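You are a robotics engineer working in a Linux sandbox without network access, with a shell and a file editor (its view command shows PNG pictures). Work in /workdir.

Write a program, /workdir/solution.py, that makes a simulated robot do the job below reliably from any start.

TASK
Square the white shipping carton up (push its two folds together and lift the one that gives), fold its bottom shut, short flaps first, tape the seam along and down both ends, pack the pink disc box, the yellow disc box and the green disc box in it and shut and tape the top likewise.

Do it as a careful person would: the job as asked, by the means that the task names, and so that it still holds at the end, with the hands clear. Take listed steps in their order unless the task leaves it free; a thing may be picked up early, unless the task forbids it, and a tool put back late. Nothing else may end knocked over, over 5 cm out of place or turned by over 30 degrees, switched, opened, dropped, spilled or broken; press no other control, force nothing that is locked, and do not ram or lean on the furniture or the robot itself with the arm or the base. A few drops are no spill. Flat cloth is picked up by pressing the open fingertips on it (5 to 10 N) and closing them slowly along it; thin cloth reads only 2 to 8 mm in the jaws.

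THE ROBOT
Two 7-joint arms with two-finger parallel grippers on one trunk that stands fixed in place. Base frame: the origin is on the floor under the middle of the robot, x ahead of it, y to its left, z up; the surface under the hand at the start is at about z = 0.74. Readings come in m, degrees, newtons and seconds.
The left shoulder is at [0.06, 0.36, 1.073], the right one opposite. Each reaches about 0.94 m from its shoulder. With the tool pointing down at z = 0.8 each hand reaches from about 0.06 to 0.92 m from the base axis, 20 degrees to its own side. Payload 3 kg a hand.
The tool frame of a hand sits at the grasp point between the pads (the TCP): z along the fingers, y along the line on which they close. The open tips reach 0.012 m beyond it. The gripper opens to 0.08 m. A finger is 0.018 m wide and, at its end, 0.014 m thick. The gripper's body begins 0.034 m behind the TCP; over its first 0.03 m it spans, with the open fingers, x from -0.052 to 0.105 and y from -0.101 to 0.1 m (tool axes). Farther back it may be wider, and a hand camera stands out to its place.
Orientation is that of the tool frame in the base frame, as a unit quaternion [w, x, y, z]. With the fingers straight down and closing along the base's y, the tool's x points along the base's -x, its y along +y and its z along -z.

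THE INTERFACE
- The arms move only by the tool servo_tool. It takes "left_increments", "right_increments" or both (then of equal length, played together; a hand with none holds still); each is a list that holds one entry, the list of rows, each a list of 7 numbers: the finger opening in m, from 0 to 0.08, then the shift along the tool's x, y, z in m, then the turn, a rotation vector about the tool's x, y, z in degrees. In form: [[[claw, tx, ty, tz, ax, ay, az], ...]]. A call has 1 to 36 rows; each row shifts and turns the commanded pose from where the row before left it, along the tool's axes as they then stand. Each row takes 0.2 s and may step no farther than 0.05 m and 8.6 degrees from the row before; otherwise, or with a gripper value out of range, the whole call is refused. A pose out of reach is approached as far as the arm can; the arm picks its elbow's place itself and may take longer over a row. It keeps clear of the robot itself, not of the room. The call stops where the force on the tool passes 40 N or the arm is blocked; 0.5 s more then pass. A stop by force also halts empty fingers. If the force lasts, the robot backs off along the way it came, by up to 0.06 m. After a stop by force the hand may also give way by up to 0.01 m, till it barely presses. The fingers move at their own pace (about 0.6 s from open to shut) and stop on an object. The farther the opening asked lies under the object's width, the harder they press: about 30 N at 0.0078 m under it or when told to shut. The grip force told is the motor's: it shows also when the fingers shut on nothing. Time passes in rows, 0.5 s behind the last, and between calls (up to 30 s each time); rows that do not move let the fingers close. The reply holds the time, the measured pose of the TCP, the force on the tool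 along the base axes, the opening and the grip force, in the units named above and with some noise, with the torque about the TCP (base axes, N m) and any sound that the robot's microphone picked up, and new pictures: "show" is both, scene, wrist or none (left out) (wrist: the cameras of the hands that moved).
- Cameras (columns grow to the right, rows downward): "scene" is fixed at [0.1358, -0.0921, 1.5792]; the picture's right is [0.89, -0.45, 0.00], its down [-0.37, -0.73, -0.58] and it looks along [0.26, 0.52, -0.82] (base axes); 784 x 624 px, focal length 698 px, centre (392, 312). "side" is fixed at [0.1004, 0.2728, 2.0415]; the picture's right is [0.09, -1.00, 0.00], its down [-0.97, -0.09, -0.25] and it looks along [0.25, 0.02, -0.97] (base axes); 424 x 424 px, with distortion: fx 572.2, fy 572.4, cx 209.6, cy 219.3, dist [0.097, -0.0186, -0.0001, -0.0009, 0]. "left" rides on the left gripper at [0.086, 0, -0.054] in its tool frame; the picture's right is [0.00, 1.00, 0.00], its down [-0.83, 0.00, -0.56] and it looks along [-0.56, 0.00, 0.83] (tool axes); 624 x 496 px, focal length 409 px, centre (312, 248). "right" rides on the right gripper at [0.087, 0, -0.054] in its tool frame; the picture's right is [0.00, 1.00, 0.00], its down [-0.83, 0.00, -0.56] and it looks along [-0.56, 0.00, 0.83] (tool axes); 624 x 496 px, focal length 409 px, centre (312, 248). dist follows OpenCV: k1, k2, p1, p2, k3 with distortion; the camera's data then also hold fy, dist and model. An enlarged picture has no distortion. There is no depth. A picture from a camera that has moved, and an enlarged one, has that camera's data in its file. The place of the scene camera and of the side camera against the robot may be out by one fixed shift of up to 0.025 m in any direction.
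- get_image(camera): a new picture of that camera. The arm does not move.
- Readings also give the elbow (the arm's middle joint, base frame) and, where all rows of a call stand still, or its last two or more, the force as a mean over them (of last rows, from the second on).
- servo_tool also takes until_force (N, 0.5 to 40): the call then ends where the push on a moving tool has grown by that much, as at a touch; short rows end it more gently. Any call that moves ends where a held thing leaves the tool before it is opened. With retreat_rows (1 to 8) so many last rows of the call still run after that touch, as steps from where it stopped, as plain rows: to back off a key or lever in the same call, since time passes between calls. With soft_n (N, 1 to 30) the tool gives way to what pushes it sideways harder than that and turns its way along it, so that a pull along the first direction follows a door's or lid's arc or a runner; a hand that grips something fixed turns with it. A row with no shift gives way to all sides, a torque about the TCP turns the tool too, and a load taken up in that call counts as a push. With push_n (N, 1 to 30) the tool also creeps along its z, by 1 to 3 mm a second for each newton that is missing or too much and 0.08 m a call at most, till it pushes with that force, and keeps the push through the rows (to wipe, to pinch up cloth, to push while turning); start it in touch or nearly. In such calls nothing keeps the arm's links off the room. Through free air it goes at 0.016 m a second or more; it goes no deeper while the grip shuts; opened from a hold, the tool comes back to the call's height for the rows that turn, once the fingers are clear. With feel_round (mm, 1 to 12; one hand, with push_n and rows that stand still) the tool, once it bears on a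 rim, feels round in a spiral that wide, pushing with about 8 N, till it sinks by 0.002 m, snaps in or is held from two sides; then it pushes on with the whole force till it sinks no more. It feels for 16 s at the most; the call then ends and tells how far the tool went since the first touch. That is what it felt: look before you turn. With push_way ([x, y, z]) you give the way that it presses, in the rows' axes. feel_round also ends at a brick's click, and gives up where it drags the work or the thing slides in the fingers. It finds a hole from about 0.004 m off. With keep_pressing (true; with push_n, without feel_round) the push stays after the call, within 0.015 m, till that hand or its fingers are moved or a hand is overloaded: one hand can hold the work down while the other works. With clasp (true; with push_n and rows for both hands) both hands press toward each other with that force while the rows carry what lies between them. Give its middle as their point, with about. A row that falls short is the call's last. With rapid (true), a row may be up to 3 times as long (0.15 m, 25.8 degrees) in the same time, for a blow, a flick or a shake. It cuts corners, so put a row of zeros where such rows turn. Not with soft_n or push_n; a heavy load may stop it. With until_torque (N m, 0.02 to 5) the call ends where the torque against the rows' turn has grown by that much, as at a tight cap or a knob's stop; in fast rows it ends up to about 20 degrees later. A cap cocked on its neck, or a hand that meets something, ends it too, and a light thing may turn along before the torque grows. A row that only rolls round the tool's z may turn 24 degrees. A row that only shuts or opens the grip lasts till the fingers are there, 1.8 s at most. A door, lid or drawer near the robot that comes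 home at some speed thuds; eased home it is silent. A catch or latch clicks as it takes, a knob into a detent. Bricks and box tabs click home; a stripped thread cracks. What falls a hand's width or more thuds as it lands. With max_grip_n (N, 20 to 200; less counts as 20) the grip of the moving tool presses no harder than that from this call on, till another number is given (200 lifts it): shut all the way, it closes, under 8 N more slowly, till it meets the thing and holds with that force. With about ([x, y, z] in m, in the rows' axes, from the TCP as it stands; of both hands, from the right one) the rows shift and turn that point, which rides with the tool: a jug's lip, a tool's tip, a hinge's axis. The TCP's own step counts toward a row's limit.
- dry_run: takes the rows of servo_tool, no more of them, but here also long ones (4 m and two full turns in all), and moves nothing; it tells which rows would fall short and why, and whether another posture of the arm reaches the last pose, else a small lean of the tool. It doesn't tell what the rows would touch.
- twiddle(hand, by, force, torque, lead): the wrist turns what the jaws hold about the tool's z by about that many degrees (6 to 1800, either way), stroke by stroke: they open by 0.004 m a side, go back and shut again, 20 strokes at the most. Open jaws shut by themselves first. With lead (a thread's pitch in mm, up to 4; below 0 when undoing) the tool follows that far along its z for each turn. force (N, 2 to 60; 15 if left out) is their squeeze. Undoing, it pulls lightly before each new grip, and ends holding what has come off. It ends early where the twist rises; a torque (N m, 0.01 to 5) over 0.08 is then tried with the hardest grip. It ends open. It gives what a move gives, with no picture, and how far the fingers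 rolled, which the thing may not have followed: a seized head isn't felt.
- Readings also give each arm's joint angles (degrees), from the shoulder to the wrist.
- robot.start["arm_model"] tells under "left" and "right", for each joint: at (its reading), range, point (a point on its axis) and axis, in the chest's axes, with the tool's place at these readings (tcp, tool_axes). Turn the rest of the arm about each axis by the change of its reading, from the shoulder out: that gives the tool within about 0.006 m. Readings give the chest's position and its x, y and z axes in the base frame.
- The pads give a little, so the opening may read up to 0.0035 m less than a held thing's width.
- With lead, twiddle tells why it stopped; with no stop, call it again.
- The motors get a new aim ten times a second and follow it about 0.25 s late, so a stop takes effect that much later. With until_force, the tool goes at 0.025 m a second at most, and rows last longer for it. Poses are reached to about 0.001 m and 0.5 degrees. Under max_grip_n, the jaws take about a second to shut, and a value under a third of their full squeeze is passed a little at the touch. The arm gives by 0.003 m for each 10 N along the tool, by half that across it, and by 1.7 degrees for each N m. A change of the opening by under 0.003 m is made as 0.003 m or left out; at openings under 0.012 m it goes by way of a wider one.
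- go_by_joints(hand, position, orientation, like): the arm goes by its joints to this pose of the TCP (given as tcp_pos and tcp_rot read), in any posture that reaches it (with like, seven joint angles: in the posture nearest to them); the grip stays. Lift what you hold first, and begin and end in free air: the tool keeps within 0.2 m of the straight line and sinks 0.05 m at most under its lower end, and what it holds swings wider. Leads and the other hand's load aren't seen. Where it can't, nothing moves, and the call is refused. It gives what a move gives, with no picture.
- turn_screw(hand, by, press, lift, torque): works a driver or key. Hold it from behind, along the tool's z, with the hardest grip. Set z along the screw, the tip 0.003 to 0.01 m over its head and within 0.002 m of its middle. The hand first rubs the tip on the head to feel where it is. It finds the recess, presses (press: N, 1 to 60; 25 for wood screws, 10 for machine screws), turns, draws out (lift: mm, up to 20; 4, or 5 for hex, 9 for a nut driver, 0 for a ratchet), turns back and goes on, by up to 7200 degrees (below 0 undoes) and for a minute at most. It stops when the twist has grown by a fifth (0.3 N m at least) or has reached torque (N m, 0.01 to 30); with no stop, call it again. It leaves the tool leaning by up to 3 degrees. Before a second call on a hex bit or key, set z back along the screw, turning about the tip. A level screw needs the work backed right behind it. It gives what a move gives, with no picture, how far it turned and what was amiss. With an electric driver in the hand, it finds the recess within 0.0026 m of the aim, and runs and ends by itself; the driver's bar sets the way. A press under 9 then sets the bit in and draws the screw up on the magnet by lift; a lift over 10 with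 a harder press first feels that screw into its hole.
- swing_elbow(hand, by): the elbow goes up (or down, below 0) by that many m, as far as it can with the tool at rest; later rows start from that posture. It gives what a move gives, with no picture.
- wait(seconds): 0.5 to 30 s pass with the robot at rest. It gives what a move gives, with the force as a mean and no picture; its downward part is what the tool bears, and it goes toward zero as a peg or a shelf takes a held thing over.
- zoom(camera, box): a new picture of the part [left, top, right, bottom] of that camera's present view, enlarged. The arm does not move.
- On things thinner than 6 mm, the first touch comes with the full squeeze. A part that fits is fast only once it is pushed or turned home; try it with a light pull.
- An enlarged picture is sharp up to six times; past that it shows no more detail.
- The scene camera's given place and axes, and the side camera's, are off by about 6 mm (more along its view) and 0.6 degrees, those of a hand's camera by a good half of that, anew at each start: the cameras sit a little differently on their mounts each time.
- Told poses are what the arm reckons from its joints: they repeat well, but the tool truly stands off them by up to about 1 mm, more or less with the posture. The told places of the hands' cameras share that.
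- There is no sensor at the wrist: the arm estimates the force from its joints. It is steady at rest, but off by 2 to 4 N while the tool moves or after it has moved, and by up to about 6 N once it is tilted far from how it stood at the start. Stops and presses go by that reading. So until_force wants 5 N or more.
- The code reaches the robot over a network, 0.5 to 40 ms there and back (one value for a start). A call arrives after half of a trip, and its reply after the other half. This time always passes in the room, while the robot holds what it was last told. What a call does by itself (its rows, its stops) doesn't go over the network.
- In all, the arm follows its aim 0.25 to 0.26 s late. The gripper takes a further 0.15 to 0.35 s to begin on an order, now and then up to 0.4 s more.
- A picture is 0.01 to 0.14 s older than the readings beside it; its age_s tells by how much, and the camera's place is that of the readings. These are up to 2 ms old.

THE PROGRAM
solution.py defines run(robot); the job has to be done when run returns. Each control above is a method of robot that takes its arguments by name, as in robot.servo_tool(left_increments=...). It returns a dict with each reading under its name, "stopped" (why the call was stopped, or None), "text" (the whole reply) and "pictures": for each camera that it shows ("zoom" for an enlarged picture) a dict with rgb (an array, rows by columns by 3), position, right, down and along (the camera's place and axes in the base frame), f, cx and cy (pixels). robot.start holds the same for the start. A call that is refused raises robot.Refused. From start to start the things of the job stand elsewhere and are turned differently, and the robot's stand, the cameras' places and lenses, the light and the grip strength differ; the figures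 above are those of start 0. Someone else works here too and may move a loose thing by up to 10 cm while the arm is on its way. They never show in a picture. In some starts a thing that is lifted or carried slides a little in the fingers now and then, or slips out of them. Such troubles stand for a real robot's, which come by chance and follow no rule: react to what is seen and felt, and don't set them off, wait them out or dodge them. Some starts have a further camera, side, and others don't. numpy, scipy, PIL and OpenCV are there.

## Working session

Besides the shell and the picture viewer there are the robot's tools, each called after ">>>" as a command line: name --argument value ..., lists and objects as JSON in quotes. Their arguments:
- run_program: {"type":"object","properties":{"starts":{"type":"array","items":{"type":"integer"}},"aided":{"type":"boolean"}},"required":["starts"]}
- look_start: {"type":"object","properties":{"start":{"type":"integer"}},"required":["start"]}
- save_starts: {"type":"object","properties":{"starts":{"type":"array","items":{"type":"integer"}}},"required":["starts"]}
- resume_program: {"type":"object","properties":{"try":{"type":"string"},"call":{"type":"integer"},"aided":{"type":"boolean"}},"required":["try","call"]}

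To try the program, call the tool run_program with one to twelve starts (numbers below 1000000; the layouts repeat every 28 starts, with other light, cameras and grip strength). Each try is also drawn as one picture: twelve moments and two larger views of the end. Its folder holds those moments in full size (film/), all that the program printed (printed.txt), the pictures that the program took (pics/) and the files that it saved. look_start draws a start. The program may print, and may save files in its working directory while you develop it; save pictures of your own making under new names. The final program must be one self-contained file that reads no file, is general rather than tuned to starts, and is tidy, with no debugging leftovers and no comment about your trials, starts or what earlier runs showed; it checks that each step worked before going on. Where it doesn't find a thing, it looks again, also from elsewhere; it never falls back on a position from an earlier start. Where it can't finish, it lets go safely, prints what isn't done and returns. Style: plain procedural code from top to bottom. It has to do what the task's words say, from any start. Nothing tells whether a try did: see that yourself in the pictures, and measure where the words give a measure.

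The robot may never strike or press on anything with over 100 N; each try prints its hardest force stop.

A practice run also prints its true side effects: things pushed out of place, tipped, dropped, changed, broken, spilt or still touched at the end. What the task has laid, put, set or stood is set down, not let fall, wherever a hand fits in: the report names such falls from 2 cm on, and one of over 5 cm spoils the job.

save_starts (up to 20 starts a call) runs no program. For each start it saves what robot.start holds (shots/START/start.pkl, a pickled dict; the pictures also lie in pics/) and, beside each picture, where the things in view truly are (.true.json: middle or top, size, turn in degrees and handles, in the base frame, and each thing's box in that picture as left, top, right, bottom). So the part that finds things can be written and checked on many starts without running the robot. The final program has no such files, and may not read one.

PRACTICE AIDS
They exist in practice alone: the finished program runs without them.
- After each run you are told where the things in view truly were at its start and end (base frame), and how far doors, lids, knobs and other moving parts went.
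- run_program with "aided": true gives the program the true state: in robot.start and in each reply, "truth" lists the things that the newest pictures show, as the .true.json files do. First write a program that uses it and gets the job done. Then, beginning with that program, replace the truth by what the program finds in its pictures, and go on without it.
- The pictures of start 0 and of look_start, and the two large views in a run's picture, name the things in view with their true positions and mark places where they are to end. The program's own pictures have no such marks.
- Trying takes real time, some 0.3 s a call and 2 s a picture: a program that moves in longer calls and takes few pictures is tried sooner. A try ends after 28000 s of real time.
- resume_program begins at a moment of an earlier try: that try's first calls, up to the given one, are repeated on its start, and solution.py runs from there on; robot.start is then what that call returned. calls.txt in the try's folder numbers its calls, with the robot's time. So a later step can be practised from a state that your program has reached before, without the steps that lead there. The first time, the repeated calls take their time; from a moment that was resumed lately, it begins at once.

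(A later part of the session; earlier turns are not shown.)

View /workdir/v/a.png

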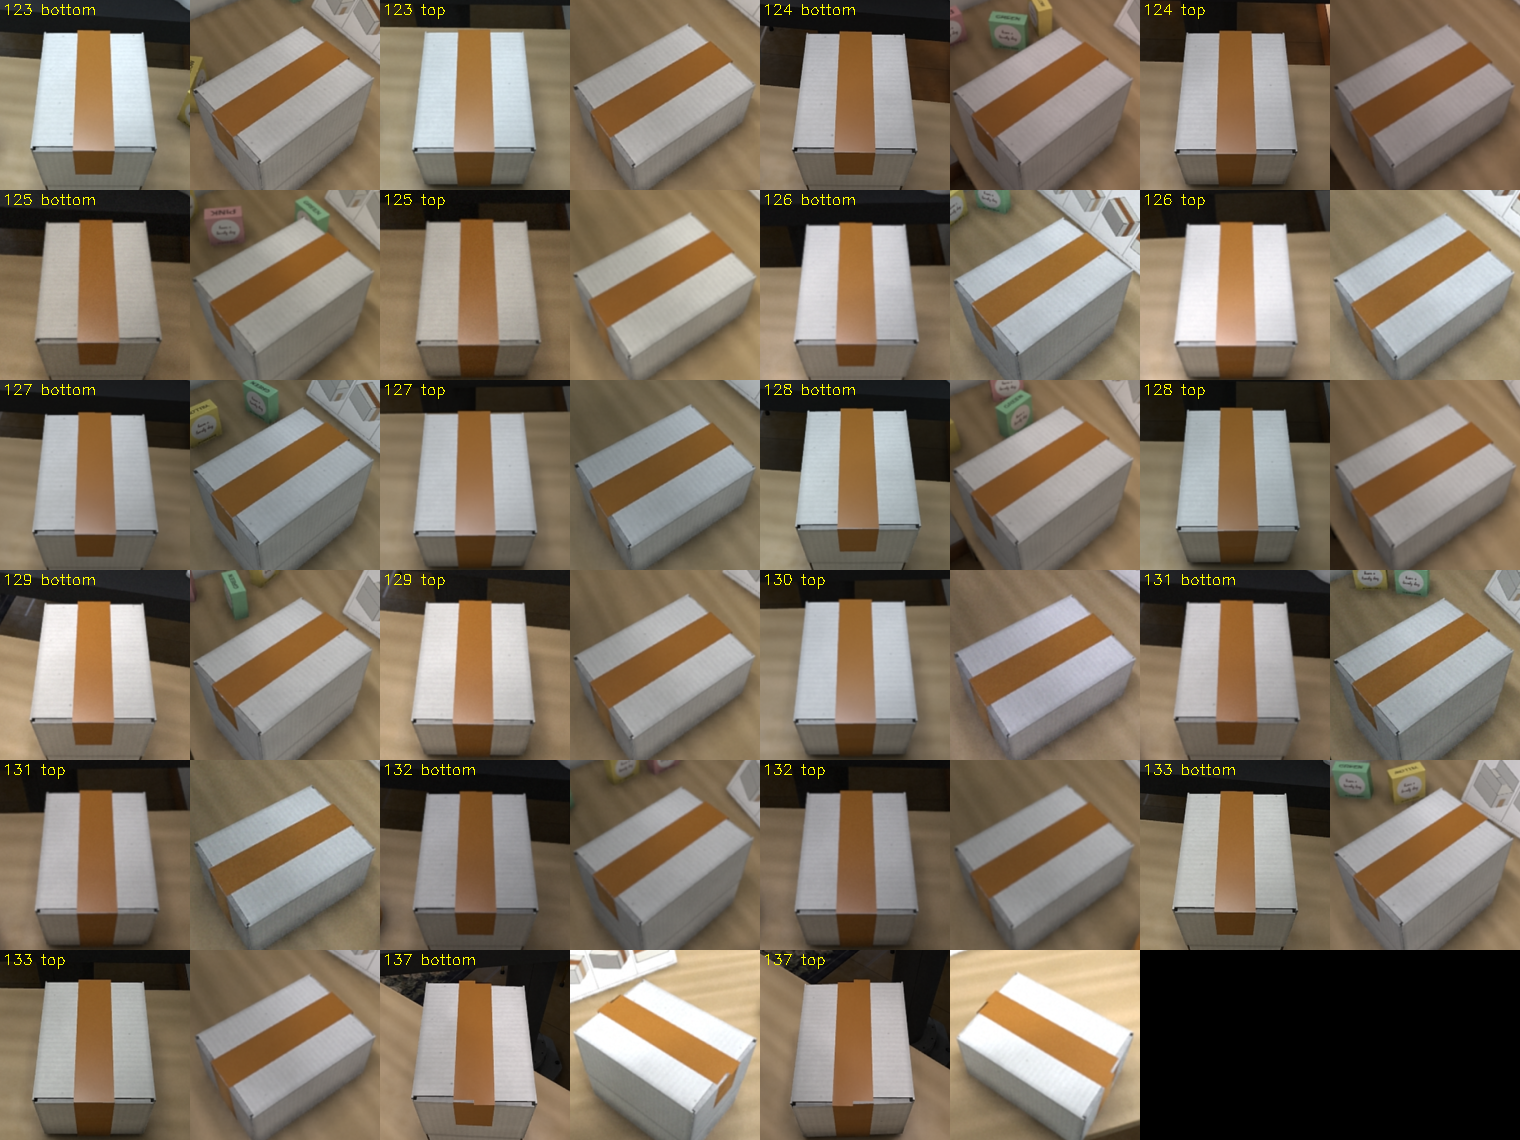

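>>> run_program --starts '[134,135,136,138,139,140,141,142,143,144,145,148]'

```text
start 134: the program ran to its end; ended at 1181 s after 491 calls; force stops 0; side effects: none; picture: runs/122_start134/film.png
truly, at the start (base frame, m): white shipping carton middle [0.57, 0.19, 0.741], turned -90.0 degrees; disc box middle [0.439, 0.422, 0.778], turned 115.0 degrees; white shipping carton inside top [0.525, 0.19, 0.813], turned -90.0 degrees; disc box middle [0.542, 0.429, 0.778], turned 42.0 degrees; disc box middle [0.754, 0.37, 0.778], turned 150.0 degrees; white shipping carton back top flap middle [0.655, 0.05, 0.75], turned to 0.0 degrees (shut 90.0, open 0.0); white shipping carton back wall middle [0.57, 0.05, 0.75], turned to 178.0 degrees (shut 90.0, open 0.0); white shipping carton right top flap middle [0.652, 0.02, 0.744], turned to -0.0 degrees (shut 90.0, open 0.0); white shipping carton right wall middle [0.57, 0.02, 0.744], turned to 2.0 degrees (shut 90.0, open 0.0); white shipping carton back bottom flap middle [0.485, 0.05, 0.75], turned to 0.0 degrees (shut 90.0, open 0.0); white shipping carton right bottom flap middle [0.488, 0.02, 0.744], turned to -0.0 degrees (shut 90.0, open 0.0); white shipping carton front top flap middle [0.655, 0.19, 0.741], turned to 0.0 degrees (shut 90.0, open 0.0); white shipping carton left top flap middle [0.652, 0.22, 0.747], turned to 0.0 degrees (shut 90.0, open 0.0); white shipping carton left wall middle [0.57, 0.22, 0.747], turned to 2.0 degrees (shut 90.0, open 0.0); red tape gun middle [0.589, -0.186, 0.769], turned 10.0 degrees; white shipping carton front bottom flap middle [0.485, 0.19, 0.741], turned to 0.0 degrees (shut 90.0, open 0.0)
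truly, at the end (base frame, m): white shipping carton middle [0.537, 0.143, 0.791], turned -1.0 degrees; disc box middle [0.587, 0.099, 0.784], turned -2.0 degrees; white shipping carton inside top [0.536, 0.072, 0.747], turned -1.0 degrees; disc box middle [0.583, 0.044, 0.784], turned -1.0 degrees; disc box middle [0.491, 0.097, 0.784], turned -1.0 degrees; white shipping carton back top flap middle [0.535, 0.036, 0.841], turned to 90.1 degrees (shut 90.0, open 0.0); white shipping carton left top flap middle [0.47, 0.073, 0.838], turned to 90.0 degrees (shut 90.0, open 0.0); white shipping carton front top flap middle [0.537, 0.108, 0.841], turned to 90.3 degrees (shut 90.0, open 0.0); white shipping carton back wall middle [0.535, 0.0, 0.791], turned to 90.1 degrees (shut 90.0, open 0.0); white shipping carton right top flap middle [0.602, 0.07, 0.838], turned to 90.0 degrees (shut 90.0, open 0.0); white shipping carton left wall middle [0.434, 0.073, 0.791], turned to 89.9 degrees (shut 90.0, open 0.0)
truly, parts that move: white shipping carton back top flap turns from 90 (shut) to 0 (open) degrees: 0 at the start, -106.5 to 90.4 on the way, 90.1 at the end; white shipping carton back wall turns from 90 (shut) to 0 (open) degrees: 178 at the start, 49.3 to 178 on the way, 90.1 at the end; white shipping carton right top flap turns from 90 (shut) to 0 (open) degrees: -0 at the start, -0 to 101.8 on the way, 90 at the end; white shipping carton right wall turns from 90 (shut) to 0 (open) degrees: 2 at the start, 2 to 130.7 on the way, 89.9 at the end; white shipping carton back bottom flap turns from 90 (shut) to 0 (open) degrees: 0 at the start, -1.7 to 90.4 on the way, 90 at the end; white shipping carton right bottom flap turns from 90 (shut) to 0 (open) degrees: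 -0 at the start, -0 to 109.5 on the way, 89.7 at the end; white shipping carton front top flap turns from 90 (shut) to 0 (open) degrees: 0 at the start, -108.1 to 90.3 on the way, 90.3 at the end; white shipping carton left top flap turns from 90 (shut) to 0 (open) degrees: 0 at the start, 0 to 100.9 on the way, 90 at the end
It has not worked to tape the top.
The carton is packed and taped.

start 135: the program ran to its end; ended at 1119 s after 449 calls; force stops 0; side effects: none; picture: runs/122_start135/film.png
truly, at the start (base frame, m): white shipping carton middle [0.546, 0.17, 0.741], turned -86.0 degrees; disc box middle [0.558, 0.343, 0.778], turned 23.0 degrees; white shipping carton inside top [0.501, 0.167, 0.813], turned -86.0 degrees; disc box middle [0.67, 0.312, 0.778], turned -9.0 degrees; disc box middle [0.651, 0.428, 0.778], turned 120.0 degrees; white shipping carton back bottom flap middle [0.469, 0.025, 0.75], turned to 0.0 degrees (shut 90.0, open 0.0); white shipping carton back wall middle [0.555, 0.03, 0.75], turned to 178.0 degrees (shut 90.0, open 0.0); white shipping carton right bottom flap middle [0.475, -0.005, 0.744], turned to -0.0 degrees (shut 90.0, open 0.0); white shipping carton right wall middle [0.557, 0.0, 0.744], turned to 2.0 degrees (shut 90.0, open 0.0); white shipping carton front bottom flap middle [0.46, 0.165, 0.741], turned to 0.0 degrees (shut 90.0, open 0.0); white shipping carton left bottom flap middle [0.462, 0.195, 0.747], turned to 0.0 degrees (shut 90.0, open 0.0); white shipping carton left wall middle [0.544, 0.2, 0.747], turned to 2.0 degrees (shut 90.0, open 0.0); white shipping carton back top flap middle [0.64, 0.036, 0.75], turned to 0.0 degrees (shut 90.0, open 0.0); white shipping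 carton right top flap middle [0.638, 0.006, 0.744], turned to -0.0 degrees (shut 90.0, open 0.0); white shipping carton front top flap middle [0.631, 0.175, 0.741], turned to 0.0 degrees (shut 90.0, open 0.0); white shipping carton left top flap middle [0.626, 0.205, 0.747], turned to 0.0 degrees (shut 90.0, open 0.0)
truly, at the end (base frame, m): white shipping carton middle [0.558, 0.173, 0.791], turned -3.0 degrees; disc box middle [0.608, 0.127, 0.784], turned 178.0 degrees; white shipping carton inside top [0.554, 0.102, 0.747], turned -3.0 degrees; disc box middle [0.601, 0.072, 0.784], turned 177.0 degrees; disc box middle [0.508, 0.131, 0.784], turned 177.0 degrees; white shipping carton left top flap middle [0.489, 0.106, 0.838], turned to 90.0 degrees (shut 90.0, open 0.0); white shipping carton front top flap middle [0.556, 0.138, 0.841], turned to 90.3 degrees (shut 90.0, open 0.0); white shipping carton back top flap middle [0.553, 0.066, 0.841], turned to 90.2 degrees (shut 90.0, open 0.0); white shipping carton back wall middle [0.551, 0.03, 0.791], turned to 90.3 degrees (shut 90.0, open 0.0); white shipping carton left wall middle [0.453, 0.108, 0.791], turned to 89.7 degrees (shut 90.0, open 0.0); white shipping carton right top flap middle [0.621, 0.098, 0.838], turned to 90.0 degrees (shut 90.0, open 0.0)
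truly, parts that move: white shipping carton back bottom flap turns from 90 (shut) to 0 (open) degrees: 0 at the start, -1.8 to 90.3 on the way, 90 at the end; white shipping carton back wall turns from 90 (shut) to 0 (open) degrees: 178 at the start, 48.5 to 178 on the way, 90.3 at the end; white shipping carton right bottom flap turns from 90 (shut) to 0 (open) degrees: -0 at the start, -0 to 102.9 on the way, 89.7 at the end; white shipping carton right wall turns from 90 (shut) to 0 (open) degrees: 2 at the start, 2 to 131.5 on the way, 89.7 at the end; white shipping carton front bottom flap turns from 90 (shut) to 0 (open) degrees: 0 at the start, -1.5 to 90.3 on the way, 90 at the end; white shipping carton left bottom flap turns from 90 (shut) to 0 (open) degrees: 0 at the start, 0 to 116.6 on the way, 89.7 at the end; white shipping carton left wall turns from 90 (shut) to 0 (open) degrees: 2 at the start, 2 to 131.5 on the way, 89.7 at the end; white shipping carton back top flap turns from 90 (shut) to 0 (open) degrees: 0 at the start, -106.5 to 90.3 on the way, 90.2 at the end
The carton is packed and taped.

start 136: the program ran to its end; ended at 1012 s after 416 calls; force stops 0; side effects: none; picture: runs/122_start136/film.png
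truly, at the start (base frame, m): white shipping carton middle [0.652, 0.175, 0.741], turned -100.0 degrees; disc box middle [0.513, 0.357, 0.778], turned 130.0 degrees; white shipping carton inside top [0.608, 0.183, 0.813], turned -100.0 degrees; disc box middle [0.726, 0.368, 0.778], turned 114.0 degrees; disc box middle [0.638, 0.392, 0.778], turned -73.0 degrees; white shipping carton right bottom flap middle [0.543, 0.022, 0.744], turned to -0.0 degrees (shut 90.0, open 0.0); white shipping carton back bottom flap middle [0.545, 0.052, 0.75], turned to 0.0 degrees (shut 90.0, open 0.0); white shipping carton right wall middle [0.624, 0.008, 0.744], turned to 2.0 degrees (shut 90.0, open 0.0); white shipping carton back wall middle [0.629, 0.038, 0.75], turned to 178.0 degrees (shut 90.0, open 0.0); white shipping carton left bottom flap middle [0.577, 0.219, 0.747], turned to 0.0 degrees (shut 90.0, open 0.0)
truly, at the end (base frame, m): white shipping carton middle [0.56, 0.161, 0.791], turned 1.0 degrees; white shipping carton inside top [0.561, 0.089, 0.747], turned 1.0 degrees; disc box middle [0.612, 0.062, 0.784], turned -178.0 degrees; disc box middle [0.514, 0.117, 0.784], turned -179.0 degrees; white shipping carton left top flap middle [0.495, 0.088, 0.838], turned to 90.0 degrees (shut 90.0, open 0.0); white shipping carton back top flap middle [0.562, 0.053, 0.841], turned to 90.1 degrees (shut 90.0, open 0.0); white shipping carton front top flap middle [0.561, 0.125, 0.841], turned to 90.3 degrees (shut 90.0, open 0.0); white shipping carton back wall middle [0.563, 0.018, 0.791], turned to 90.2 degrees (shut 90.0, open 0.0); white shipping carton left wall middle [0.46, 0.087, 0.791], turned to 89.8 degrees (shut 90.0, open 0.0); white shipping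 carton right top flap middle [0.627, 0.09, 0.838], turned to 90.0 degrees (shut 90.0, open 0.0)
truly, parts that move: white shipping carton right bottom flap turns from 90 (shut) to 0 (open) degrees: -0 at the start, -0 to 106.5 on the way, 89.7 at the end; white shipping carton back bottom flap turns from 90 (shut) to 0 (open) degrees: 0 at the start, -1.7 to 90.3 on the way, 90 at the end; white shipping carton right wall turns from 90 (shut) to 0 (open) degrees: 2 at the start, 2 to 131.5 on the way, 89.8 at the end; white shipping carton back wall turns from 90 (shut) to 0 (open) degrees: 178 at the start, 48.5 to 178 on the way, 90.2 at the end; white shipping carton left bottom flap turns from 90 (shut) to 0 (open) degrees: 0 at the start, 0 to 109.5 on the way, 89.7 at the end; white shipping carton left wall turns from 90 (shut) to 0 (open) degrees: 2 at the start, 2 to 131.5 on the way, 89.8 at the end; white shipping carton back top flap turns from 90 (shut) to 0 (open) degrees: 0 at the start, -107.5 to 90.4 on the way, 90.1 at the end; white shipping carton front top flap turns from 90 (shut) to 0 (open) degrees: 0 at the start, -107.8 to 90.3 on the way, 90.3 at the end
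The carton is packed and taped.

start 138: the program ran to its end; ended at 1058 s after 443 calls; force stops 0; side effects: none; picture: runs/122_start138/film.png
truly, at the start (base frame, m): white shipping carton middle [0.605, 0.222, 0.741], turned -86.0 degrees; disc box middle [0.444, 0.431, 0.778], turned -98.0 degrees; white shipping carton inside top [0.56, 0.219, 0.813], turned -86.0 degrees; disc box middle [0.57, 0.458, 0.778], turned 123.0 degrees; disc box middle [0.72, 0.446, 0.778], turned -85.0 degrees; white shipping carton back bottom flap middle [0.529, 0.076, 0.75], turned to 0.0 degrees (shut 90.0, open 0.0); white shipping carton right bottom flap middle [0.535, 0.046, 0.744], turned to -0.0 degrees (shut 90.0, open 0.0); white shipping carton back wall middle [0.614, 0.082, 0.75], turned to 178.0 degrees (shut 90.0, open 0.0); white shipping carton right wall middle [0.617, 0.052, 0.744], turned to 2.0 degrees (shut 90.0, open 0.0); white shipping carton front bottom flap middle [0.519, 0.216, 0.741], turned to 0.0 degrees (shut 90.0, open 0.0); white shipping carton left bottom flap middle [0.521, 0.246, 0.747], turned to 0.0 degrees (shut 90.0, open 0.0); white shipping carton back top flap middle [0.7, 0.088, 0.75], turned to 0.0 degrees (shut 90.0, open 0.0); white shipping carton left wall middle [0.602, 0.252, 0.747], turned to 2.0 degrees (shut 90.0, open 0.0); white shipping carton right top flap middle [0.698, 0.058, 0.744], turned to -0.0 degrees (shut 90.0, open 0.0); red tape gun middle [0.572, -0.144, 0.769], turned -10.0 degrees; white shipping carton front top flap middle [0.69, 0.228, 0.741], turned to 0.0 degrees (shut 90.0, open 0.0)
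truly, at the end (base frame, m): white shipping carton middle [0.527, 0.159, 0.791], turned 1.0 degrees; disc box middle [0.573, 0.116, 0.784], turned -179.0 degrees; white shipping carton inside top [0.527, 0.087, 0.747], turned 1.0 degrees; disc box middle [0.577, 0.059, 0.784], turned -179.0 degrees; white shipping carton back top flap middle [0.528, 0.051, 0.841], turned to 90.1 degrees (shut 90.0, open 0.0); white shipping carton left top flap middle [0.461, 0.087, 0.838], turned to 90.0 degrees (shut 90.0, open 0.0); white shipping carton front top flap middle [0.527, 0.123, 0.841], turned to 90.3 degrees (shut 90.0, open 0.0); white shipping carton back wall middle [0.528, 0.016, 0.791], turned to 90.2 degrees (shut 90.0, open 0.0); white shipping carton right top flap middle [0.593, 0.088, 0.838], turned to 90.0 degrees (shut 90.0, open 0.0); white shipping carton left wall middle [0.426, 0.086, 0.791], turned to 89.8 degrees (shut 90.0, open 0.0)
truly, parts that move: white shipping carton back bottom flap turns from 90 (shut) to 0 (open) degrees: 0 at the start, -1.7 to 90.3 on the way, 90 at the end; white shipping carton right bottom flap turns from 90 (shut) to 0 (open) degrees: -0 at the start, -0 to 108.9 on the way, 89.7 at the end; white shipping carton back wall turns from 90 (shut) to 0 (open) degrees: 178 at the start, 48.5 to 178 on the way, 90.2 at the end; white shipping carton right wall turns from 90 (shut) to 0 (open) degrees: 2 at the start, 2 to 131.5 on the way, 89.8 at the end; white shipping carton front bottom flap turns from 90 (shut) to 0 (open) degrees: 0 at the start, -1.5 to 90.3 on the way, 90 at the end; white shipping carton left bottom flap turns from 90 (shut) to 0 (open) degrees: 0 at the start, 0 to 106.2 on the way, 89.7 at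 the end; white shipping carton back top flap turns from 90 (shut) to 0 (open) degrees: 0 at the start, -106.9 to 90.4 on the way, 90.1 at the end; white shipping carton left wall turns from 90 (shut) to 0 (open) degrees: 2 at the start, 2 to 131.5 on the way, 89.8 at the end
Trouble while trying to pack the pink box: a move was stopped: stopped in row 10 (left hand): the held thing left the tool; the commanded pose is now the measured one.
It has not worked to pack the pink box.
The carton is packed and taped.

start 139: the program ran to its end; ended at 689 s after 278 calls; force stops 0; side effects: none; picture: runs/122_start139/film.png
truly, at the start (base frame, m): disc box middle [0.356, 0.47, 0.778], turned -9.0 degrees; white shipping carton inside top [0.485, 0.364, 0.813], turned -101.0 degrees; disc box middle [0.326, 0.401, 0.778], turned -27.0 degrees; disc box middle [0.486, 0.531, 0.778], turned -111.0 degrees; white shipping carton right top flap middle [0.575, 0.172, 0.744], turned to -0.0 degrees (shut 90.0, open 0.0); red tape gun middle [0.557, -0.18, 0.769], turned 3.0 degrees; white shipping carton back top flap middle [0.585, 0.201, 0.75], turned to 0.0 degrees (shut 90.0, open 0.0); white shipping carton right wall middle [0.495, 0.188, 0.744], turned to 2.0 degrees (shut 90.0, open 0.0); white shipping carton back wall middle [0.501, 0.218, 0.75], turned to 178.0 degrees (shut 90.0, open 0.0); leaflet middle [0.785, 0.239, 0.873], turned -93.0 degrees; white shipping carton back bottom flap middle [0.417, 0.235, 0.75], turned to 0.0 degrees (shut 90.0, open 0.0); white shipping carton left bottom flap middle [0.454, 0.401, 0.747], turned to 0.0 degrees (shut 90.0, open 0.0); white shipping carton front bottom flap middle [0.445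, 0.372, 0.741], turned to 0.0 degrees (shut 90.0, open 0.0); white shipping carton front top flap middle [0.613, 0.338, 0.741], turned to 0.0 degrees (shut 90.0, open 0.0); white shipping carton left wall middle [0.535, 0.385, 0.747], turned to 2.0 degrees (shut 90.0, open 0.0); white shipping carton left top flap middle [0.615, 0.368, 0.747], turned to 0.0 degrees (shut 90.0, open 0.0)
truly, at the end (base frame, m): white shipping carton middle [0.492, 0.183, 0.791], turned -1.0 degrees; disc box middle [0.54, 0.141, 0.784], turned 180.0 degrees; white shipping carton inside top [0.491, 0.112, 0.747], turned -1.0 degrees; disc box middle [0.539, 0.082, 0.784], turned 180.0 degrees; disc box middle [0.486, 0.531, 0.778], turned -111.0 degrees; white shipping carton right top flap middle [0.596, 0.111, 0.873], turned to 0.8 degrees (shut 90.0, open 0.0); white shipping carton back top flap middle [0.496, 0.01, 0.86], turned to -58.1 degrees (shut 90.0, open 0.0); white shipping carton left top flap middle [0.394, 0.113, 0.873], turned to 1.3 degrees (shut 90.0, open 0.0); white shipping carton front top flap middle [0.493, 0.214, 0.859], turned to -60.0 degrees (shut 90.0, open 0.0); white shipping carton back wall middle [0.497, 0.04, 0.791], turned to 92.8 degrees (shut 90.0, open 0.0); white shipping carton right wall middle [0.596, 0.11, 0.791], turned to 87.2 degrees (shut 90.0, open 0.0); white shipping carton left wall middle [0.393, 0.113, 0.791], turned to 87.2 degrees (shut 90.0, open 0.0); white shipping carton right bottom flap middle [0.561, 0.109, 0.745], turned to 89.8 degrees (shut 90.0, open 0.0); white shipping carton back bottom flap middle [0.497, 0.076, 0.742], turned to 90.0 degrees (shut 90.0, open 0.0); white shipping carton front bottom flap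 middle [0.492, 0.148, 0.742], turned to 90.1 degrees (shut 90.0, open 0.0); white shipping carton left bottom flap middle [0.428, 0.114, 0.745], turned to 89.8 degrees (shut 90.0, open 0.0)
truly, parts that move: white shipping carton right top flap turns from 90 (shut) to 0 (open) degrees: -0 at the start, -0 to 1.1 on the way, 0.8 at the end; white shipping carton back top flap turns from 90 (shut) to 0 (open) degrees: 0 at the start, -106.3 to 2.3 on the way, -58.1 at the end; white shipping carton right wall turns from 90 (shut) to 0 (open) degrees: 2 at the start, 2 to 120.5 on the way, 87.2 at the end; white shipping carton back wall turns from 90 (shut) to 0 (open) degrees: 178 at the start, 59.5 to 178 on the way, 92.8 at the end; white shipping carton back bottom flap turns from 90 (shut) to 0 (open) degrees: 0 at the start, -1.7 to 90.3 on the way, 90 at the end; white shipping carton left bottom flap turns from 90 (shut) to 0 (open) degrees: 0 at the start, 0 to 123.6 on the way, 89.8 at the end; white shipping carton front bottom flap turns from 90 (shut) to 0 (open) degrees: 0 at the start, -1.1 to 90.3 on the way, 90.1 at the end; white shipping carton front top flap turns from 90 (shut) to 0 (open) degrees: 0 at the start, -110 to 3.1 on the way, -60 at the end
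Cannot go on: the right arm has no posture for the next move.
The hands stay where they are: the right hand does not reach its place.
Not done: pack the yellow box; pack the green box; fold the short top flaps; fold the long top flaps; tape the top; put the tape gun back.

start 140: the program ran to its end; ended at 992 s after 398 calls; force stops 0; side effects: none; picture: runs/122_start140/film.png
truly, at the start (base frame, m): white shipping carton middle [0.442, 0.258, 0.741], turned -80.0 degrees; disc box middle [0.413, 0.495, 0.778], turned -157.0 degrees; white shipping carton inside top [0.398, 0.25, 0.813], turned -80.0 degrees; disc box middle [0.524, 0.452, 0.778], turned 118.0 degrees; disc box middle [0.592, 0.553, 0.778], turned 82.0 degrees; white shipping carton right wall middle [0.471, 0.09, 0.744], turned to 2.0 degrees (shut 90.0, open 0.0); white shipping carton back wall middle [0.466, 0.12, 0.75], turned to 178.0 degrees (shut 90.0, open 0.0); red tape gun middle [0.47, -0.082, 0.769], turned -4.0 degrees; white shipping carton right top flap middle [0.552, 0.105, 0.744], turned to -0.0 degrees (shut 90.0, open 0.0); white shipping carton back top flap middle [0.55, 0.135, 0.75], turned to 0.0 degrees (shut 90.0, open 0.0); white shipping carton right bottom flap middle [0.39, 0.077, 0.744], turned to -0.0 degrees (shut 90.0, open 0.0); white shipping carton back bottom flap middle [0.382, 0.106, 0.75], turned to 0.0 degrees (shut 90.0, open 0.0); white shipping carton left wall middle [0.437, 0.288, 0.747], turned to 2.0 degrees (shut 90.0, open 0.0); white shipping carton left bottom flap middle [0.356, 0.274, 0.747], turned to 0.0 degrees (shut 90.0, open 0.0); white shipping carton left top flap middle [0.517, 0.302, 0.747],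 turned to 0.0 degrees (shut 90.0, open 0.0); white shipping carton front bottom flap middle [0.358, 0.243, 0.741], turned to 0.0 degrees (shut 90.0, open 0.0)
truly, at the end (base frame, m): white shipping carton middle [0.438, 0.226, 0.791], turned 5.0 degrees; white shipping carton inside top [0.445, 0.154, 0.747], turned 5.0 degrees; disc box middle [0.492, 0.131, 0.784], turned -175.0 degrees; disc box middle [0.396, 0.176, 0.784], turned -176.0 degrees; white shipping carton back top flap middle [0.449, 0.118, 0.841], turned to 90.1 degrees (shut 90.0, open 0.0); white shipping carton left top flap middle [0.379, 0.148, 0.838], turned to 90.0 degrees (shut 90.0, open 0.0); white shipping carton front top flap middle [0.442, 0.19, 0.841], turned to 90.3 degrees (shut 90.0, open 0.0); white shipping carton back wall middle [0.452, 0.083, 0.791], turned to 90.2 degrees (shut 90.0, open 0.0); white shipping carton right top flap middle [0.511, 0.16, 0.838], turned to 90.0 degrees (shut 90.0, open 0.0); white shipping carton left wall middle [0.344, 0.145, 0.791], turned to 89.8 degrees (shut 90.0, open 0.0)
truly, parts that move: white shipping carton right wall turns from 90 (shut) to 0 (open) degrees: 2 at the start, 2 to 131.4 on the way, 89.8 at the end; white shipping carton back wall turns from 90 (shut) to 0 (open) degrees: 178 at the start, 48.6 to 178 on the way, 90.2 at the end; white shipping carton right top flap turns from 90 (shut) to 0 (open) degrees: -0 at the start, -0 to 101.8 on the way, 90 at the end; white shipping carton back top flap turns from 90 (shut) to 0 (open) degrees: 0 at the start, -106.5 to 90.4 on the way, 90.1 at the end; white shipping carton right bottom flap turns from 90 (shut) to 0 (open) degrees: -0 at the start, -0 to 107.2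 on the way, 89.7 at the end; white shipping carton back bottom flap turns from 90 (shut) to 0 (open) degrees: 0 at the start, -1.9 to 90.3 on the way, 90.1 at the end; white shipping carton left wall turns from 90 (shut) to 0 (open) degrees: 2 at the start, 2 to 131.4 on the way, 89.8 at the end; white shipping carton left bottom flap turns from 90 (shut) to 0 (open) degrees: 0 at the start, 0 to 109.2 on the way, 89.7 at the end
The carton is packed and taped.

start 141: the program ran to its end; ended at 1014 s after 413 calls; force stops 0; side effects: none; picture: runs/122_start141/film.png
truly, at the start (base frame, m): white shipping carton middle [0.634, 0.234, 0.741], turned -99.0 degrees; disc box middle [0.47, 0.375, 0.778], turned 111.0 degrees; white shipping carton inside top [0.59, 0.241, 0.813], turned -99.0 degrees; disc box middle [0.609, 0.514, 0.778], turned -98.0 degrees; disc box middle [0.548, 0.405, 0.778], turned 112.0 degrees; white shipping carton right bottom flap middle [0.527, 0.078, 0.744], turned to -0.0 degrees (shut 90.0, open 0.0); white shipping carton back bottom flap middle [0.528, 0.109, 0.75], turned to 0.0 degrees (shut 90.0, open 0.0); white shipping carton left bottom flap middle [0.557, 0.276, 0.747], turned to 0.0 degrees (shut 90.0, open 0.0); white shipping carton right wall middle [0.608, 0.066, 0.744], turned to 2.0 degrees (shut 90.0, open 0.0); white shipping carton back wall middle [0.613, 0.096, 0.75], turned to 178.0 degrees (shut 90.0, open 0.0); white shipping carton front bottom flap middle [0.549, 0.247, 0.741], turned to 0.0 degrees (shut 90.0, open 0.0); white shipping carton right top flap middle [0.689, 0.054, 0.744], turned to -0.0 degrees (shut 90.0, open 0.0); white shipping carton left wall middle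 [0.638, 0.264, 0.747], turned to 2.0 degrees (shut 90.0, open 0.0); white shipping carton back top flap middle [0.697, 0.083, 0.75], turned to 0.0 degrees (shut 90.0, open 0.0); red tape gun middle [0.688, -0.159, 0.769], turned -5.0 degrees; white shipping carton left top flap middle [0.719, 0.252, 0.747], turned to 0.0 degrees (shut 90.0, open 0.0)
truly, at the end (base frame, m): white shipping carton middle [0.561, 0.177, 0.791], turned 0.0 degrees; disc box middle [0.606, 0.132, 0.784], turned 180.0 degrees; white shipping carton inside top [0.56, 0.105, 0.747], turned 0.0 degrees; disc box middle [0.608, 0.077, 0.784], turned 180.0 degrees; disc box middle [0.516, 0.131, 0.784], turned -1.0 degrees; white shipping carton back top flap middle [0.561, 0.069, 0.841], turned to 90.1 degrees (shut 90.0, open 0.0); white shipping carton left top flap middle [0.494, 0.105, 0.838], turned to 90.0 degrees (shut 90.0, open 0.0); white shipping carton front top flap middle [0.56, 0.141, 0.841], turned to 90.3 degrees (shut 90.0, open 0.0); white shipping carton back wall middle [0.56, 0.033, 0.791], turned to 90.2 degrees (shut 90.0, open 0.0); white shipping carton right top flap middle [0.627, 0.105, 0.838], turned to 90.0 degrees (shut 90.0, open 0.0); white shipping carton left wall middle [0.459, 0.105, 0.791], turned to 89.8 degrees (shut 90.0, open 0.0)
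truly, parts that move: white shipping carton right bottom flap turns from 90 (shut) to 0 (open) degrees: -0 at the start, -0 to 105.8 on the way, 89.7 at the end; white shipping carton back bottom flap turns from 90 (shut) to 0 (open) degrees: 0 at the start, -1.7 to 90.3 on the way, 90 at the end; white shipping carton left bottom flap turns from 90 (shut) to 0 (open) degrees: 0 at the start, 0 to 110 on the way, 89.7 at the end; white shipping carton right wall turns from 90 (shut) to 0 (open) degrees: 2 at the start, 2 to 131.5 on the way, 89.8 at the end; white shipping carton back wall turns from 90 (shut) to 0 (open) degrees: 178 at the start, 48.5 to 178 on the way, 90.2 at the end; white shipping carton front bottom flap turns from 90 (shut) to 0 (open) degrees: 0 at the start, -1.5 to 90.3 on the way, 90 at the end; white shipping carton right top flap turns from 90 (shut) to 0 (open) degrees: -0 at the start, -0 to 100 on the way, 90 at the end; white shipping carton left wall turns from 90 (shut) to 0 (open) degrees: 2 at the start, 2 to 131.5 on the way, 89.8 at the end
The carton is packed and taped.

start 142: the program ran to its end; ended at 1008 s after 405 calls; force stops 0; side effects: none; picture: runs/122_start142/film.png
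truly, at the start (base frame, m): white shipping carton middle [0.553, 0.167, 0.741], turned -88.0 degrees; disc box middle [0.604, 0.334, 0.778], turned 118.0 degrees; white shipping carton inside top [0.508, 0.165, 0.813], turned -88.0 degrees; disc box middle [0.476, 0.361, 0.778], turned 31.0 degrees; disc box middle [0.737, 0.425, 0.778], turned 119.0 degrees; white shipping carton back wall middle [0.558, 0.027, 0.75], turned to 178.0 degrees (shut 90.0, open 0.0); white shipping carton back bottom flap middle [0.473, 0.024, 0.75], turned to 0.0 degrees (shut 90.0, open 0.0); white shipping carton back top flap middle [0.643, 0.03, 0.75], turned to 0.0 degrees (shut 90.0, open 0.0); red tape gun middle [0.659, -0.159, 0.769], turned 31.0 degrees; white shipping carton left bottom flap middle [0.47, 0.194, 0.747], turned to 0.0 degrees (shut 90.0, open 0.0); white shipping carton front bottom flap middle [0.468, 0.164, 0.741], turned to 0.0 degrees (shut 90.0, open 0.0); white shipping carton left wall middle [0.552, 0.197, 0.747], turned to 2.0 degrees (shut 90.0, open 0.0); white shipping carton front top flap middle [0.638, 0.17, 0.741], turned to 0.0 degrees (shut 90.0, open 0.0); white shipping carton left top flap middle [0.634, 0.2, 0.747], turned to 0.0 degrees (shut 90.0, open 0.0)
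truly, at the end (base frame, m): white shipping carton middle [0.559, 0.172, 0.791], turned 0.0 degrees; disc box middle [0.608, 0.128, 0.784], turned -180.0 degrees; white shipping carton inside top [0.559, 0.101, 0.747], turned 0.0 degrees; disc box middle [0.605, 0.073, 0.784], turned 179.0 degrees; disc box middle [0.517, 0.131, 0.784], turned 180.0 degrees; white shipping carton back top flap middle [0.56, 0.065, 0.841], turned to 90.1 degrees (shut 90.0, open 0.0); white shipping carton front top flap middle [0.559, 0.137, 0.841], turned to 90.3 degrees (shut 90.0, open 0.0); white shipping carton left top flap middle [0.493, 0.101, 0.838], turned to 90.0 degrees (shut 90.0, open 0.0); white shipping carton back wall middle [0.56, 0.029, 0.791], turned to 90.2 degrees (shut 90.0, open 0.0)
truly, parts that move: white shipping carton back wall turns from 90 (shut) to 0 (open) degrees: 178 at the start, 47.8 to 178 on the way, 90.2 at the end; white shipping carton back bottom flap turns from 90 (shut) to 0 (open) degrees: 0 at the start, -1.6 to 90.3 on the way, 90 at the end; white shipping carton back top flap turns from 90 (shut) to 0 (open) degrees: 0 at the start, -107.4 to 90.4 on the way, 90.1 at the end; white shipping carton left bottom flap turns from 90 (shut) to 0 (open) degrees: 0 at the start, 0 to 107.3 on the way, 89.7 at the end; white shipping carton front bottom flap turns from 90 (shut) to 0 (open) degrees: 0 at the start, -1.5 to 90.3 on the way, 90 at the end; white shipping carton left wall turns from 90 (shut) to 0 (open) degrees: 2 at the start, 2 to 132.3 on the way, 89.8 at the end; white shipping carton front top flap turns from 90 (shut) to 0 (open) degrees: 0 at the start, -107 to 90.3 on the way, 90.3 at the end; white shipping carton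 left top flap turns from 90 (shut) to 0 (open) degrees: 0 at the start, 0 to 101.9 on the way, 90 at the end
The carton is packed and taped.

start 143: the program ran to its end; ended at 1095 s after 458 calls; force stops 0; side effects: none; picture: runs/122_start143/film.png
truly, at the start (base frame, m): white shipping carton middle [0.543, 0.175, 0.741], turned -128.0 degrees; disc box middle [0.402, 0.461, 0.778], turned 150.0 degrees; white shipping carton inside top [0.508, 0.202, 0.813], turned -128.0 degrees; disc box middle [0.523, 0.417, 0.778], turned -158.0 degrees; disc box middle [0.632, 0.428, 0.778], turned 103.0 degrees; white shipping carton back wall middle [0.458, 0.064, 0.75], turned to 178.0 degrees (shut 90.0, open 0.0); white shipping carton back top flap middle [0.526, 0.012, 0.75], turned to 0.0 degrees (shut 90.0, open 0.0); white shipping carton back bottom flap middle [0.39, 0.116, 0.75], turned to 0.0 degrees (shut 90.0, open 0.0); white shipping carton left wall middle [0.561, 0.199, 0.747], turned to 2.0 degrees (shut 90.0, open 0.0); white shipping carton right top flap middle [0.505, -0.01, 0.744], turned to -0.0 degrees (shut 90.0, open 0.0); white shipping carton front top flap middle [0.611, 0.123, 0.741], turned to 0.0 degrees (shut 90.0, open 0.0); white shipping carton left top flap middle [0.626, 0.149, 0.747], turned to 0.0 degrees (shut 90.0, open 0.0); white shipping carton right bottom flap middle [0.374, 0.09, 0.744], turned to -0.0 degrees (shut 90.0, open 0.0); white shipping carton front bottom flap middle [0.475, 0.227, 0.741], turned to 0.0 degrees (shut 90.0, open 0.0); white shipping carton left bottom flap middle [0.496, 0.249, 0.747], turned to 0.0 degrees (shut 90.0, open 0.0); leaflet middle [0.798,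 0.211, 0.873], turned -96.0 degrees
truly, at the end (base frame, m): white shipping carton middle [0.494, 0.16, 0.791], turned 7.0 degrees; white shipping carton inside top [0.503, 0.089, 0.747], turned 7.0 degrees; disc box middle [0.556, 0.065, 0.784], turned 6.0 degrees; disc box middle [0.456, 0.108, 0.784], turned -173.0 degrees; white shipping carton back top flap middle [0.514, 0.054, 0.841], turned to 90.1 degrees (shut 90.0, open 0.0); white shipping carton left top flap middle [0.441, 0.082, 0.838], turned to 90.0 degrees (shut 90.0, open 0.0); white shipping carton front top flap middle [0.499, 0.124, 0.841], turned to 90.3 degrees (shut 90.0, open 0.0); white shipping carton right top flap middle [0.572, 0.096, 0.838], turned to 90.0 degrees (shut 90.0, open 0.0); white shipping carton back wall middle [0.519, 0.018, 0.791], turned to 92.7 degrees (shut 90.0, open 0.0); white shipping carton left wall middle [0.406, 0.076, 0.791], turned to 87.3 degrees (shut 90.0, open 0.0)
truly, parts that move: white shipping carton back wall turns from 90 (shut) to 0 (open) degrees: 178 at the start, 60.4 to 178 on the way, 92.7 at the end; white shipping carton back top flap turns from 90 (shut) to 0 (open) degrees: 0 at the start, -107.7 to 90.3 on the way, 90.1 at the end; white shipping carton back bottom flap turns from 90 (shut) to 0 (open) degrees: 0 at the start, -1.7 to 90.3 on the way, 90 at the end; white shipping carton left wall turns from 90 (shut) to 0 (open) degrees: 2 at the start, 2 to 119.6 on the way, 87.3 at the end; white shipping carton right top flap turns from 90 (shut) to 0 (open) degrees: -0 at the start, -0 to 99.6 on the way, 90 at the end; white shipping carton front top flap turns from 90 (shut) to 0 (open) degrees: 0 at the start, -107.9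 to 90.3 on the way, 90.3 at the end; white shipping carton left top flap turns from 90 (shut) to 0 (open) degrees: 0 at the start, 0 to 101.3 on the way, 90 at the end; white shipping carton right bottom flap turns from 90 (shut) to 0 (open) degrees: -0 at the start, -0 to 108.9 on the way, 89.7 at the end
The carton is packed and taped.

start 144: the program ran to its end; ended at 884 s after 376 calls; force stops 3, the hardest at 40 N; side effects: none; picture: runs/122_start144/film.png
truly, at the start (base frame, m): disc box middle [0.506, 0.516, 0.778], turned 111.0 degrees; white shipping carton inside top [0.62, 0.213, 0.813], turned -165.0 degrees; disc box middle [0.417, 0.399, 0.778], turned -114.0 degrees; disc box middle [0.689, 0.491, 0.778], turned 152.0 degrees; white shipping carton right top flap middle [0.489, 0.047, 0.744], turned to -0.0 degrees (shut 90.0, open 0.0); white shipping carton right wall middle [0.467, 0.126, 0.744], turned to 2.0 degrees (shut 90.0, open 0.0); white shipping carton back top flap middle [0.519, 0.051, 0.75], turned to 0.0 degrees (shut 90.0, open 0.0); white shipping carton back wall middle [0.497, 0.134, 0.75], turned to 178.0 degrees (shut 90.0, open 0.0); white shipping carton right bottom flap middle [0.446, 0.206, 0.744], turned to -0.0 degrees (shut 90.0, open 0.0); white shipping carton back bottom flap middle [0.475, 0.217, 0.75], turned to 0.0 degrees (shut 90.0, open 0.0); red tape gun middle [0.589, -0.136, 0.769], turned 10.0 degrees; white shipping carton front top flap middle [0.654, 0.088, 0.741], turned to 0.0 degrees (shut 90.0, open 0.0); white shipping carton left top flap middle [0.682, 0.099, 0.747], turned to 0.0 degrees (shut 90.0, open 0.0); white shipping carton left wall middle [0.661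, 0.178, 0.747], turned to 2.0 degrees (shut 90.0, open 0.0); white shipping carton front bottom flap middle [0.61, 0.253, 0.741], turned to 0.0 degrees (shut 90.0, open 0.0)
truly, at the end (base frame, m): white shipping carton middle [0.52, 0.187, 0.791], turned 1.0 degrees; disc box middle [0.568, 0.145, 0.784], turned 1.0 degrees; white shipping carton inside top [0.521, 0.116, 0.747], turned 1.0 degrees; disc box middle [0.427, 0.329, 0.756], turned 162.0 degrees; disc box middle [0.689, 0.491, 0.778], turned 152.0 degrees; white shipping carton front top flap middle [0.519, 0.217, 0.86], turned to -58.3 degrees (shut 90.0, open 0.0); white shipping carton back top flap middle [0.522, 0.014, 0.86], turned to -58.0 degrees (shut 90.0, open 0.0); white shipping carton left top flap middle [0.419, 0.114, 0.873], turned to 0.7 degrees (shut 90.0, open 0.0); white shipping carton right top flap middle [0.622, 0.117, 0.873], turned to 1.1 degrees (shut 90.0, open 0.0); white shipping carton back wall middle [0.522, 0.044, 0.791], turned to 90.2 degrees (shut 90.0, open 0.0)
truly, parts that move: white shipping carton right top flap turns from 90 (shut) to 0 (open) degrees: -0 at the start, -0 to 1.3 on the way, 1.1 at the end; white shipping carton right wall turns from 90 (shut) to 0 (open) degrees: 2 at the start, 2 to 131.5 on the way, 89.8 at the end; white shipping carton back top flap turns from 90 (shut) to 0 (open) degrees: 0 at the start, -106.9 to 2.4 on the way, -58 at the end; white shipping carton back wall turns from 90 (shut) to 0 (open) degrees: 178 at the start, 48.5 to 178 on the way, 90.2 at the end; white shipping carton right bottom flap turns from 90 (shut) to 0 (open) degrees: -0 at the start, -0 to 108.8 on the way, 89.8 at the end; white shipping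 carton back bottom flap turns from 90 (shut) to 0 (open) degrees: 0 at the start, -1.7 to 90.4 on the way, 90 at the end; white shipping carton front top flap turns from 90 (shut) to 0 (open) degrees: 0 at the start, -106.7 to 2.4 on the way, -58.3 at the end; white shipping carton left top flap turns from 90 (shut) to 0 (open) degrees: 0 at the start, 0 to 0.8 on the way, 0.7 at the end
Trouble while trying to pack the yellow box: a move was stopped: stopped in row 5 (left hand): the held thing left the tool; the commanded pose is now the measured one.
It has not worked to pack the yellow box.
Trouble while trying to pack the yellow box: a move was stopped: stopped in row 8 (left hand): the held thing left the tool; the commanded pose is now the measured one.
It has not worked to pack the yellow box.
Trouble while trying to pack the yellow box: a move was stopped: stopped in row 3 (left hand): the force on the tool passed its limit at 40 N (the readings are from after the stop); the commanded pose is now the measured one.
It has not worked to pack the yellow box.
Trouble while trying to pack the yellow box: a move was stopped: stopped in row 3 (left hand): the force on the tool passed its limit at 40 N (the readings are from after the stop); the commanded pose is now the measured one.
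It has not worked to pack the yellow box.
Trouble while trying to pack the yellow box: a move was stopped: stopped in row 6 (left hand): the force on the tool passed its limit at 40 N (the readings are from after the stop); the commanded pose is now the measured one.
It has not worked to pack the yellow box.
Not done: pack the yellow box; pack the green box; fold the short top flaps; fold the long top flaps; tape the top; put the tape gun back.

start 145: the program ran to its end; ended at 1129 s after 482 calls; force stops 0; side effects: none; picture: runs/122_start145/film.png
truly, at the start (base frame, m): white shipping carton middle [0.45, 0.295, 0.741], turned -58.0 degrees; disc box middle [0.44, 0.49, 0.778], turned -171.0 degrees; white shipping carton inside top [0.412, 0.272, 0.813], turned -58.0 degrees; disc box middle [0.562, 0.467, 0.778], turned -57.0 degrees; disc box middle [0.529, 0.583, 0.778], turned -122.0 degrees; white shipping carton back bottom flap middle [0.452, 0.131, 0.75], turned to 0.0 degrees (shut 90.0, open 0.0); white shipping carton right bottom flap middle [0.47, 0.108, 0.744], turned to -0.0 degrees (shut 90.0, open 0.0); white shipping carton back wall middle [0.524, 0.176, 0.75], turned to 178.0 degrees (shut 90.0, open 0.0); white shipping carton right wall middle [0.54, 0.151, 0.744], turned to 2.0 degrees (shut 90.0, open 0.0); white shipping carton front bottom flap middle [0.378, 0.25, 0.741], turned to 0.0 degrees (shut 90.0, open 0.0); white shipping carton left bottom flap middle [0.365, 0.277, 0.747], turned to 0.0 degrees (shut 90.0, open 0.0); white shipping carton left top flap middle [0.504, 0.364, 0.747], turned to 0.0 degrees (shut 90.0, open 0.0); white shipping carton left wall middle [0.434, 0.321, 0.747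], turned to 2.0 degrees (shut 90.0, open 0.0); white shipping carton back top flap middle [0.597, 0.222, 0.75], turned to 0.0 degrees (shut 90.0, open 0.0); white shipping carton right top flap middle [0.61, 0.194, 0.744], turned to -0.0 degrees (shut 90.0, open 0.0); white shipping carton front top flap middle [0.523, 0.34, 0.741], turned to 0.0 degrees (shut 90.0, open 0.0)
truly, at the end (base frame, m): white shipping carton middle [0.521, 0.206, 0.791], turned 0.0 degrees; disc box middle [0.57, 0.162, 0.784], turned -180.0 degrees; white shipping carton inside top [0.521, 0.135, 0.747], turned 0.0 degrees; disc box middle [0.568, 0.108, 0.784], turned 0.0 degrees; disc box middle [0.476, 0.159, 0.784], turned 0.0 degrees; white shipping carton front top flap middle [0.521, 0.171, 0.841], turned to 90.3 degrees (shut 90.0, open 0.0); white shipping carton left top flap middle [0.455, 0.135, 0.838], turned to 90.0 degrees (shut 90.0, open 0.0); white shipping carton back top flap middle [0.521, 0.098, 0.841], turned to 90.1 degrees (shut 90.0, open 0.0); white shipping carton right top flap middle [0.587, 0.134, 0.838], turned to 90.0 degrees (shut 90.0, open 0.0); white shipping carton back wall middle [0.521, 0.063, 0.791], turned to 90.1 degrees (shut 90.0, open 0.0); white shipping carton left wall middle [0.419, 0.135, 0.791], turned to 89.9 degrees (shut 90.0, open 0.0)
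truly, parts that move: white shipping carton back bottom flap turns from 90 (shut) to 0 (open) degrees: 0 at the start, -1.7 to 90.3 on the way, 90 at the end; white shipping carton right bottom flap turns from 90 (shut) to 0 (open) degrees: -0 at the start, -0 to 107.5 on the way, 89.7 at the end; white shipping carton back wall turns from 90 (shut) to 0 (open) degrees: 178 at the start, 49 to 178 on the way, 90.1 at the end; white shipping carton right wall turns from 90 (shut) to 0 (open) degrees: 2 at the start, 2 to 131 on the way, 89.9 at the end; white shipping carton front bottom flap turns from 90 (shut) to 0 (open) degrees: 0 at the start, -1.5 to 90.3 on the way, 90 at the end; white shipping carton left bottom flap turns from 90 (shut) to 0 (open) degrees: 0 at the start, 0 to 106.7 on the way, 89.7 at the end; white shipping carton left top flap turns from 90 (shut) to 0 (open) degrees: 0 at the start, 0 to 100.4 on the way, 90 at the end; white shipping carton left wall turns from 90 (shut) to 0 (open) degrees: 2 at the start, 2 to 131 on the way, 89.9 at the end
Trouble while trying to pack the yellow box: a move was stopped: stopped in row 5 (left hand): the held thing left the tool; the commanded pose is now the measured one.
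It has not worked to pack the yellow box.
The carton is packed and taped.

start 148: the program ran to its end; ended at 169 s after 99 calls; force stops 0; side effects: none; picture: runs/122_start148/film.png
truly, at the start (base frame, m): white shipping carton middle [0.673, -0.295, 0.741], turned -132.0 degrees; disc box middle [0.757, -0.081, 0.778], turned 158.0 degrees; white shipping carton inside top [0.64, -0.265, 0.813], turned -132.0 degrees; disc box middle [0.874, -0.2, 0.778], turned 93.0 degrees; disc box middle [0.912, -0.094, 0.778], turned -53.0 degrees; white shipping carton back bottom flap middle [0.516, -0.342, 0.75], turned to 0.0 degrees (shut 90.0, open 0.0); white shipping carton right bottom flap middle [0.499, -0.366, 0.744], turned to -0.0 degrees (shut 90.0, open 0.0); white shipping carton back wall middle [0.58, -0.399, 0.75], turned to 178.0 degrees (shut 90.0, open 0.0); white shipping carton right wall middle [0.559, -0.422, 0.744], turned to 2.0 degrees (shut 90.0, open 0.0); white shipping carton front bottom flap middle [0.61, -0.238, 0.741], turned to 0.0 degrees (shut 90.0, open 0.0); white shipping carton left bottom flap middle [0.633, -0.218, 0.747], turned to 0.0 degrees (shut 90.0, open 0.0); white shipping carton back top flap middle [0.643, -0.456, 0.75], turned to 0.0 degrees (shut 90.0, open 0.0); white shipping carton left wall middle [0.694, -0.273, 0.747], turned to 2.0 degrees (shut 90.0, open 0.0); white shipping carton right top flap middle [0.62, -0.476, 0.744], turned to -0.0 degrees (shut 90.0, open 0.0); white shipping carton front top flap middle [0.737, -0.353, 0.741], turned to 0.0 degrees (shut 90.0, open 0.0); white shipping carton left top flap middle [0.754, -0.328, 0.747], turned to 0.0 degrees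 (shut 90.0, open 0.0)
truly, at the end (base frame, m): white shipping carton middle [0.609, -0.271, 0.741], turned -117.0 degrees; disc box middle [0.753, -0.082, 0.778], turned 159.0 degrees; white shipping carton inside top [0.57, -0.25, 0.813], turned -117.0 degrees; disc box middle [0.874, -0.2, 0.778], turned 93.0 degrees; disc box middle [0.871, -0.094, 0.778], turned -98.0 degrees
truly, parts that move: white shipping carton back bottom flap turns from 90 (shut) to 0 (open) degrees: 0 at the start, 0 to 0.1 on the way, 0.1 at the end; white shipping carton right bottom flap turns from 90 (shut) to 0 (open) degrees: -0 at the start, -0 to -0 on the way, 0 at the end; white shipping carton back wall turns from 90 (shut) to 0 (open) degrees: 178 at the start, 178 to 178 on the way, 178 at the end; white shipping carton right wall turns from 90 (shut) to 0 (open) degrees: 2 at the start, 2 to 2 on the way, 2 at the end; white shipping carton front bottom flap turns from 90 (shut) to 0 (open) degrees: 0 at the start, 0 to 0.1 on the way, 0.1 at the end; white shipping carton left bottom flap turns from 90 (shut) to 0 (open) degrees: 0 at the start, 0 to 0 on the way, 0 at the end; white shipping carton back top flap turns from 90 (shut) to 0 (open) degrees: 0 at the start, 0 to 0 on the way, 0 at the end; white shipping carton left wall turns from 90 (shut) to 0 (open) degrees: 2 at the start, 2 to 2 on the way, 2 at the end
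Trouble while trying to square the carton up: the arms have no postures for the next move.
It has not worked to square the carton up.
Trouble while trying to square the carton up: the arms have no postures for the next move.
It has not worked to square the carton up.
Trouble while trying to square the carton up: the arms have no postures for the next move.
It has not worked to square the carton up.
Trouble while trying to square the carton up: the arms have no postures for the next move.
It has not worked to square the carton up.
Trouble while trying to square the carton up: the arms have no postures for the next move.
It has not worked to square the carton up.
Not done: square the carton up; stand it bottom up; fold the short bottom flaps; fold the long bottom flaps; tape the bottom; put the tape gun back; lay the carton down; stand it upright; spread the long top flaps; pack the pink box; pack the yellow box; pack the green box; fold the short top flaps; fold the long top flaps; tape the top; put the tape gun back.
```

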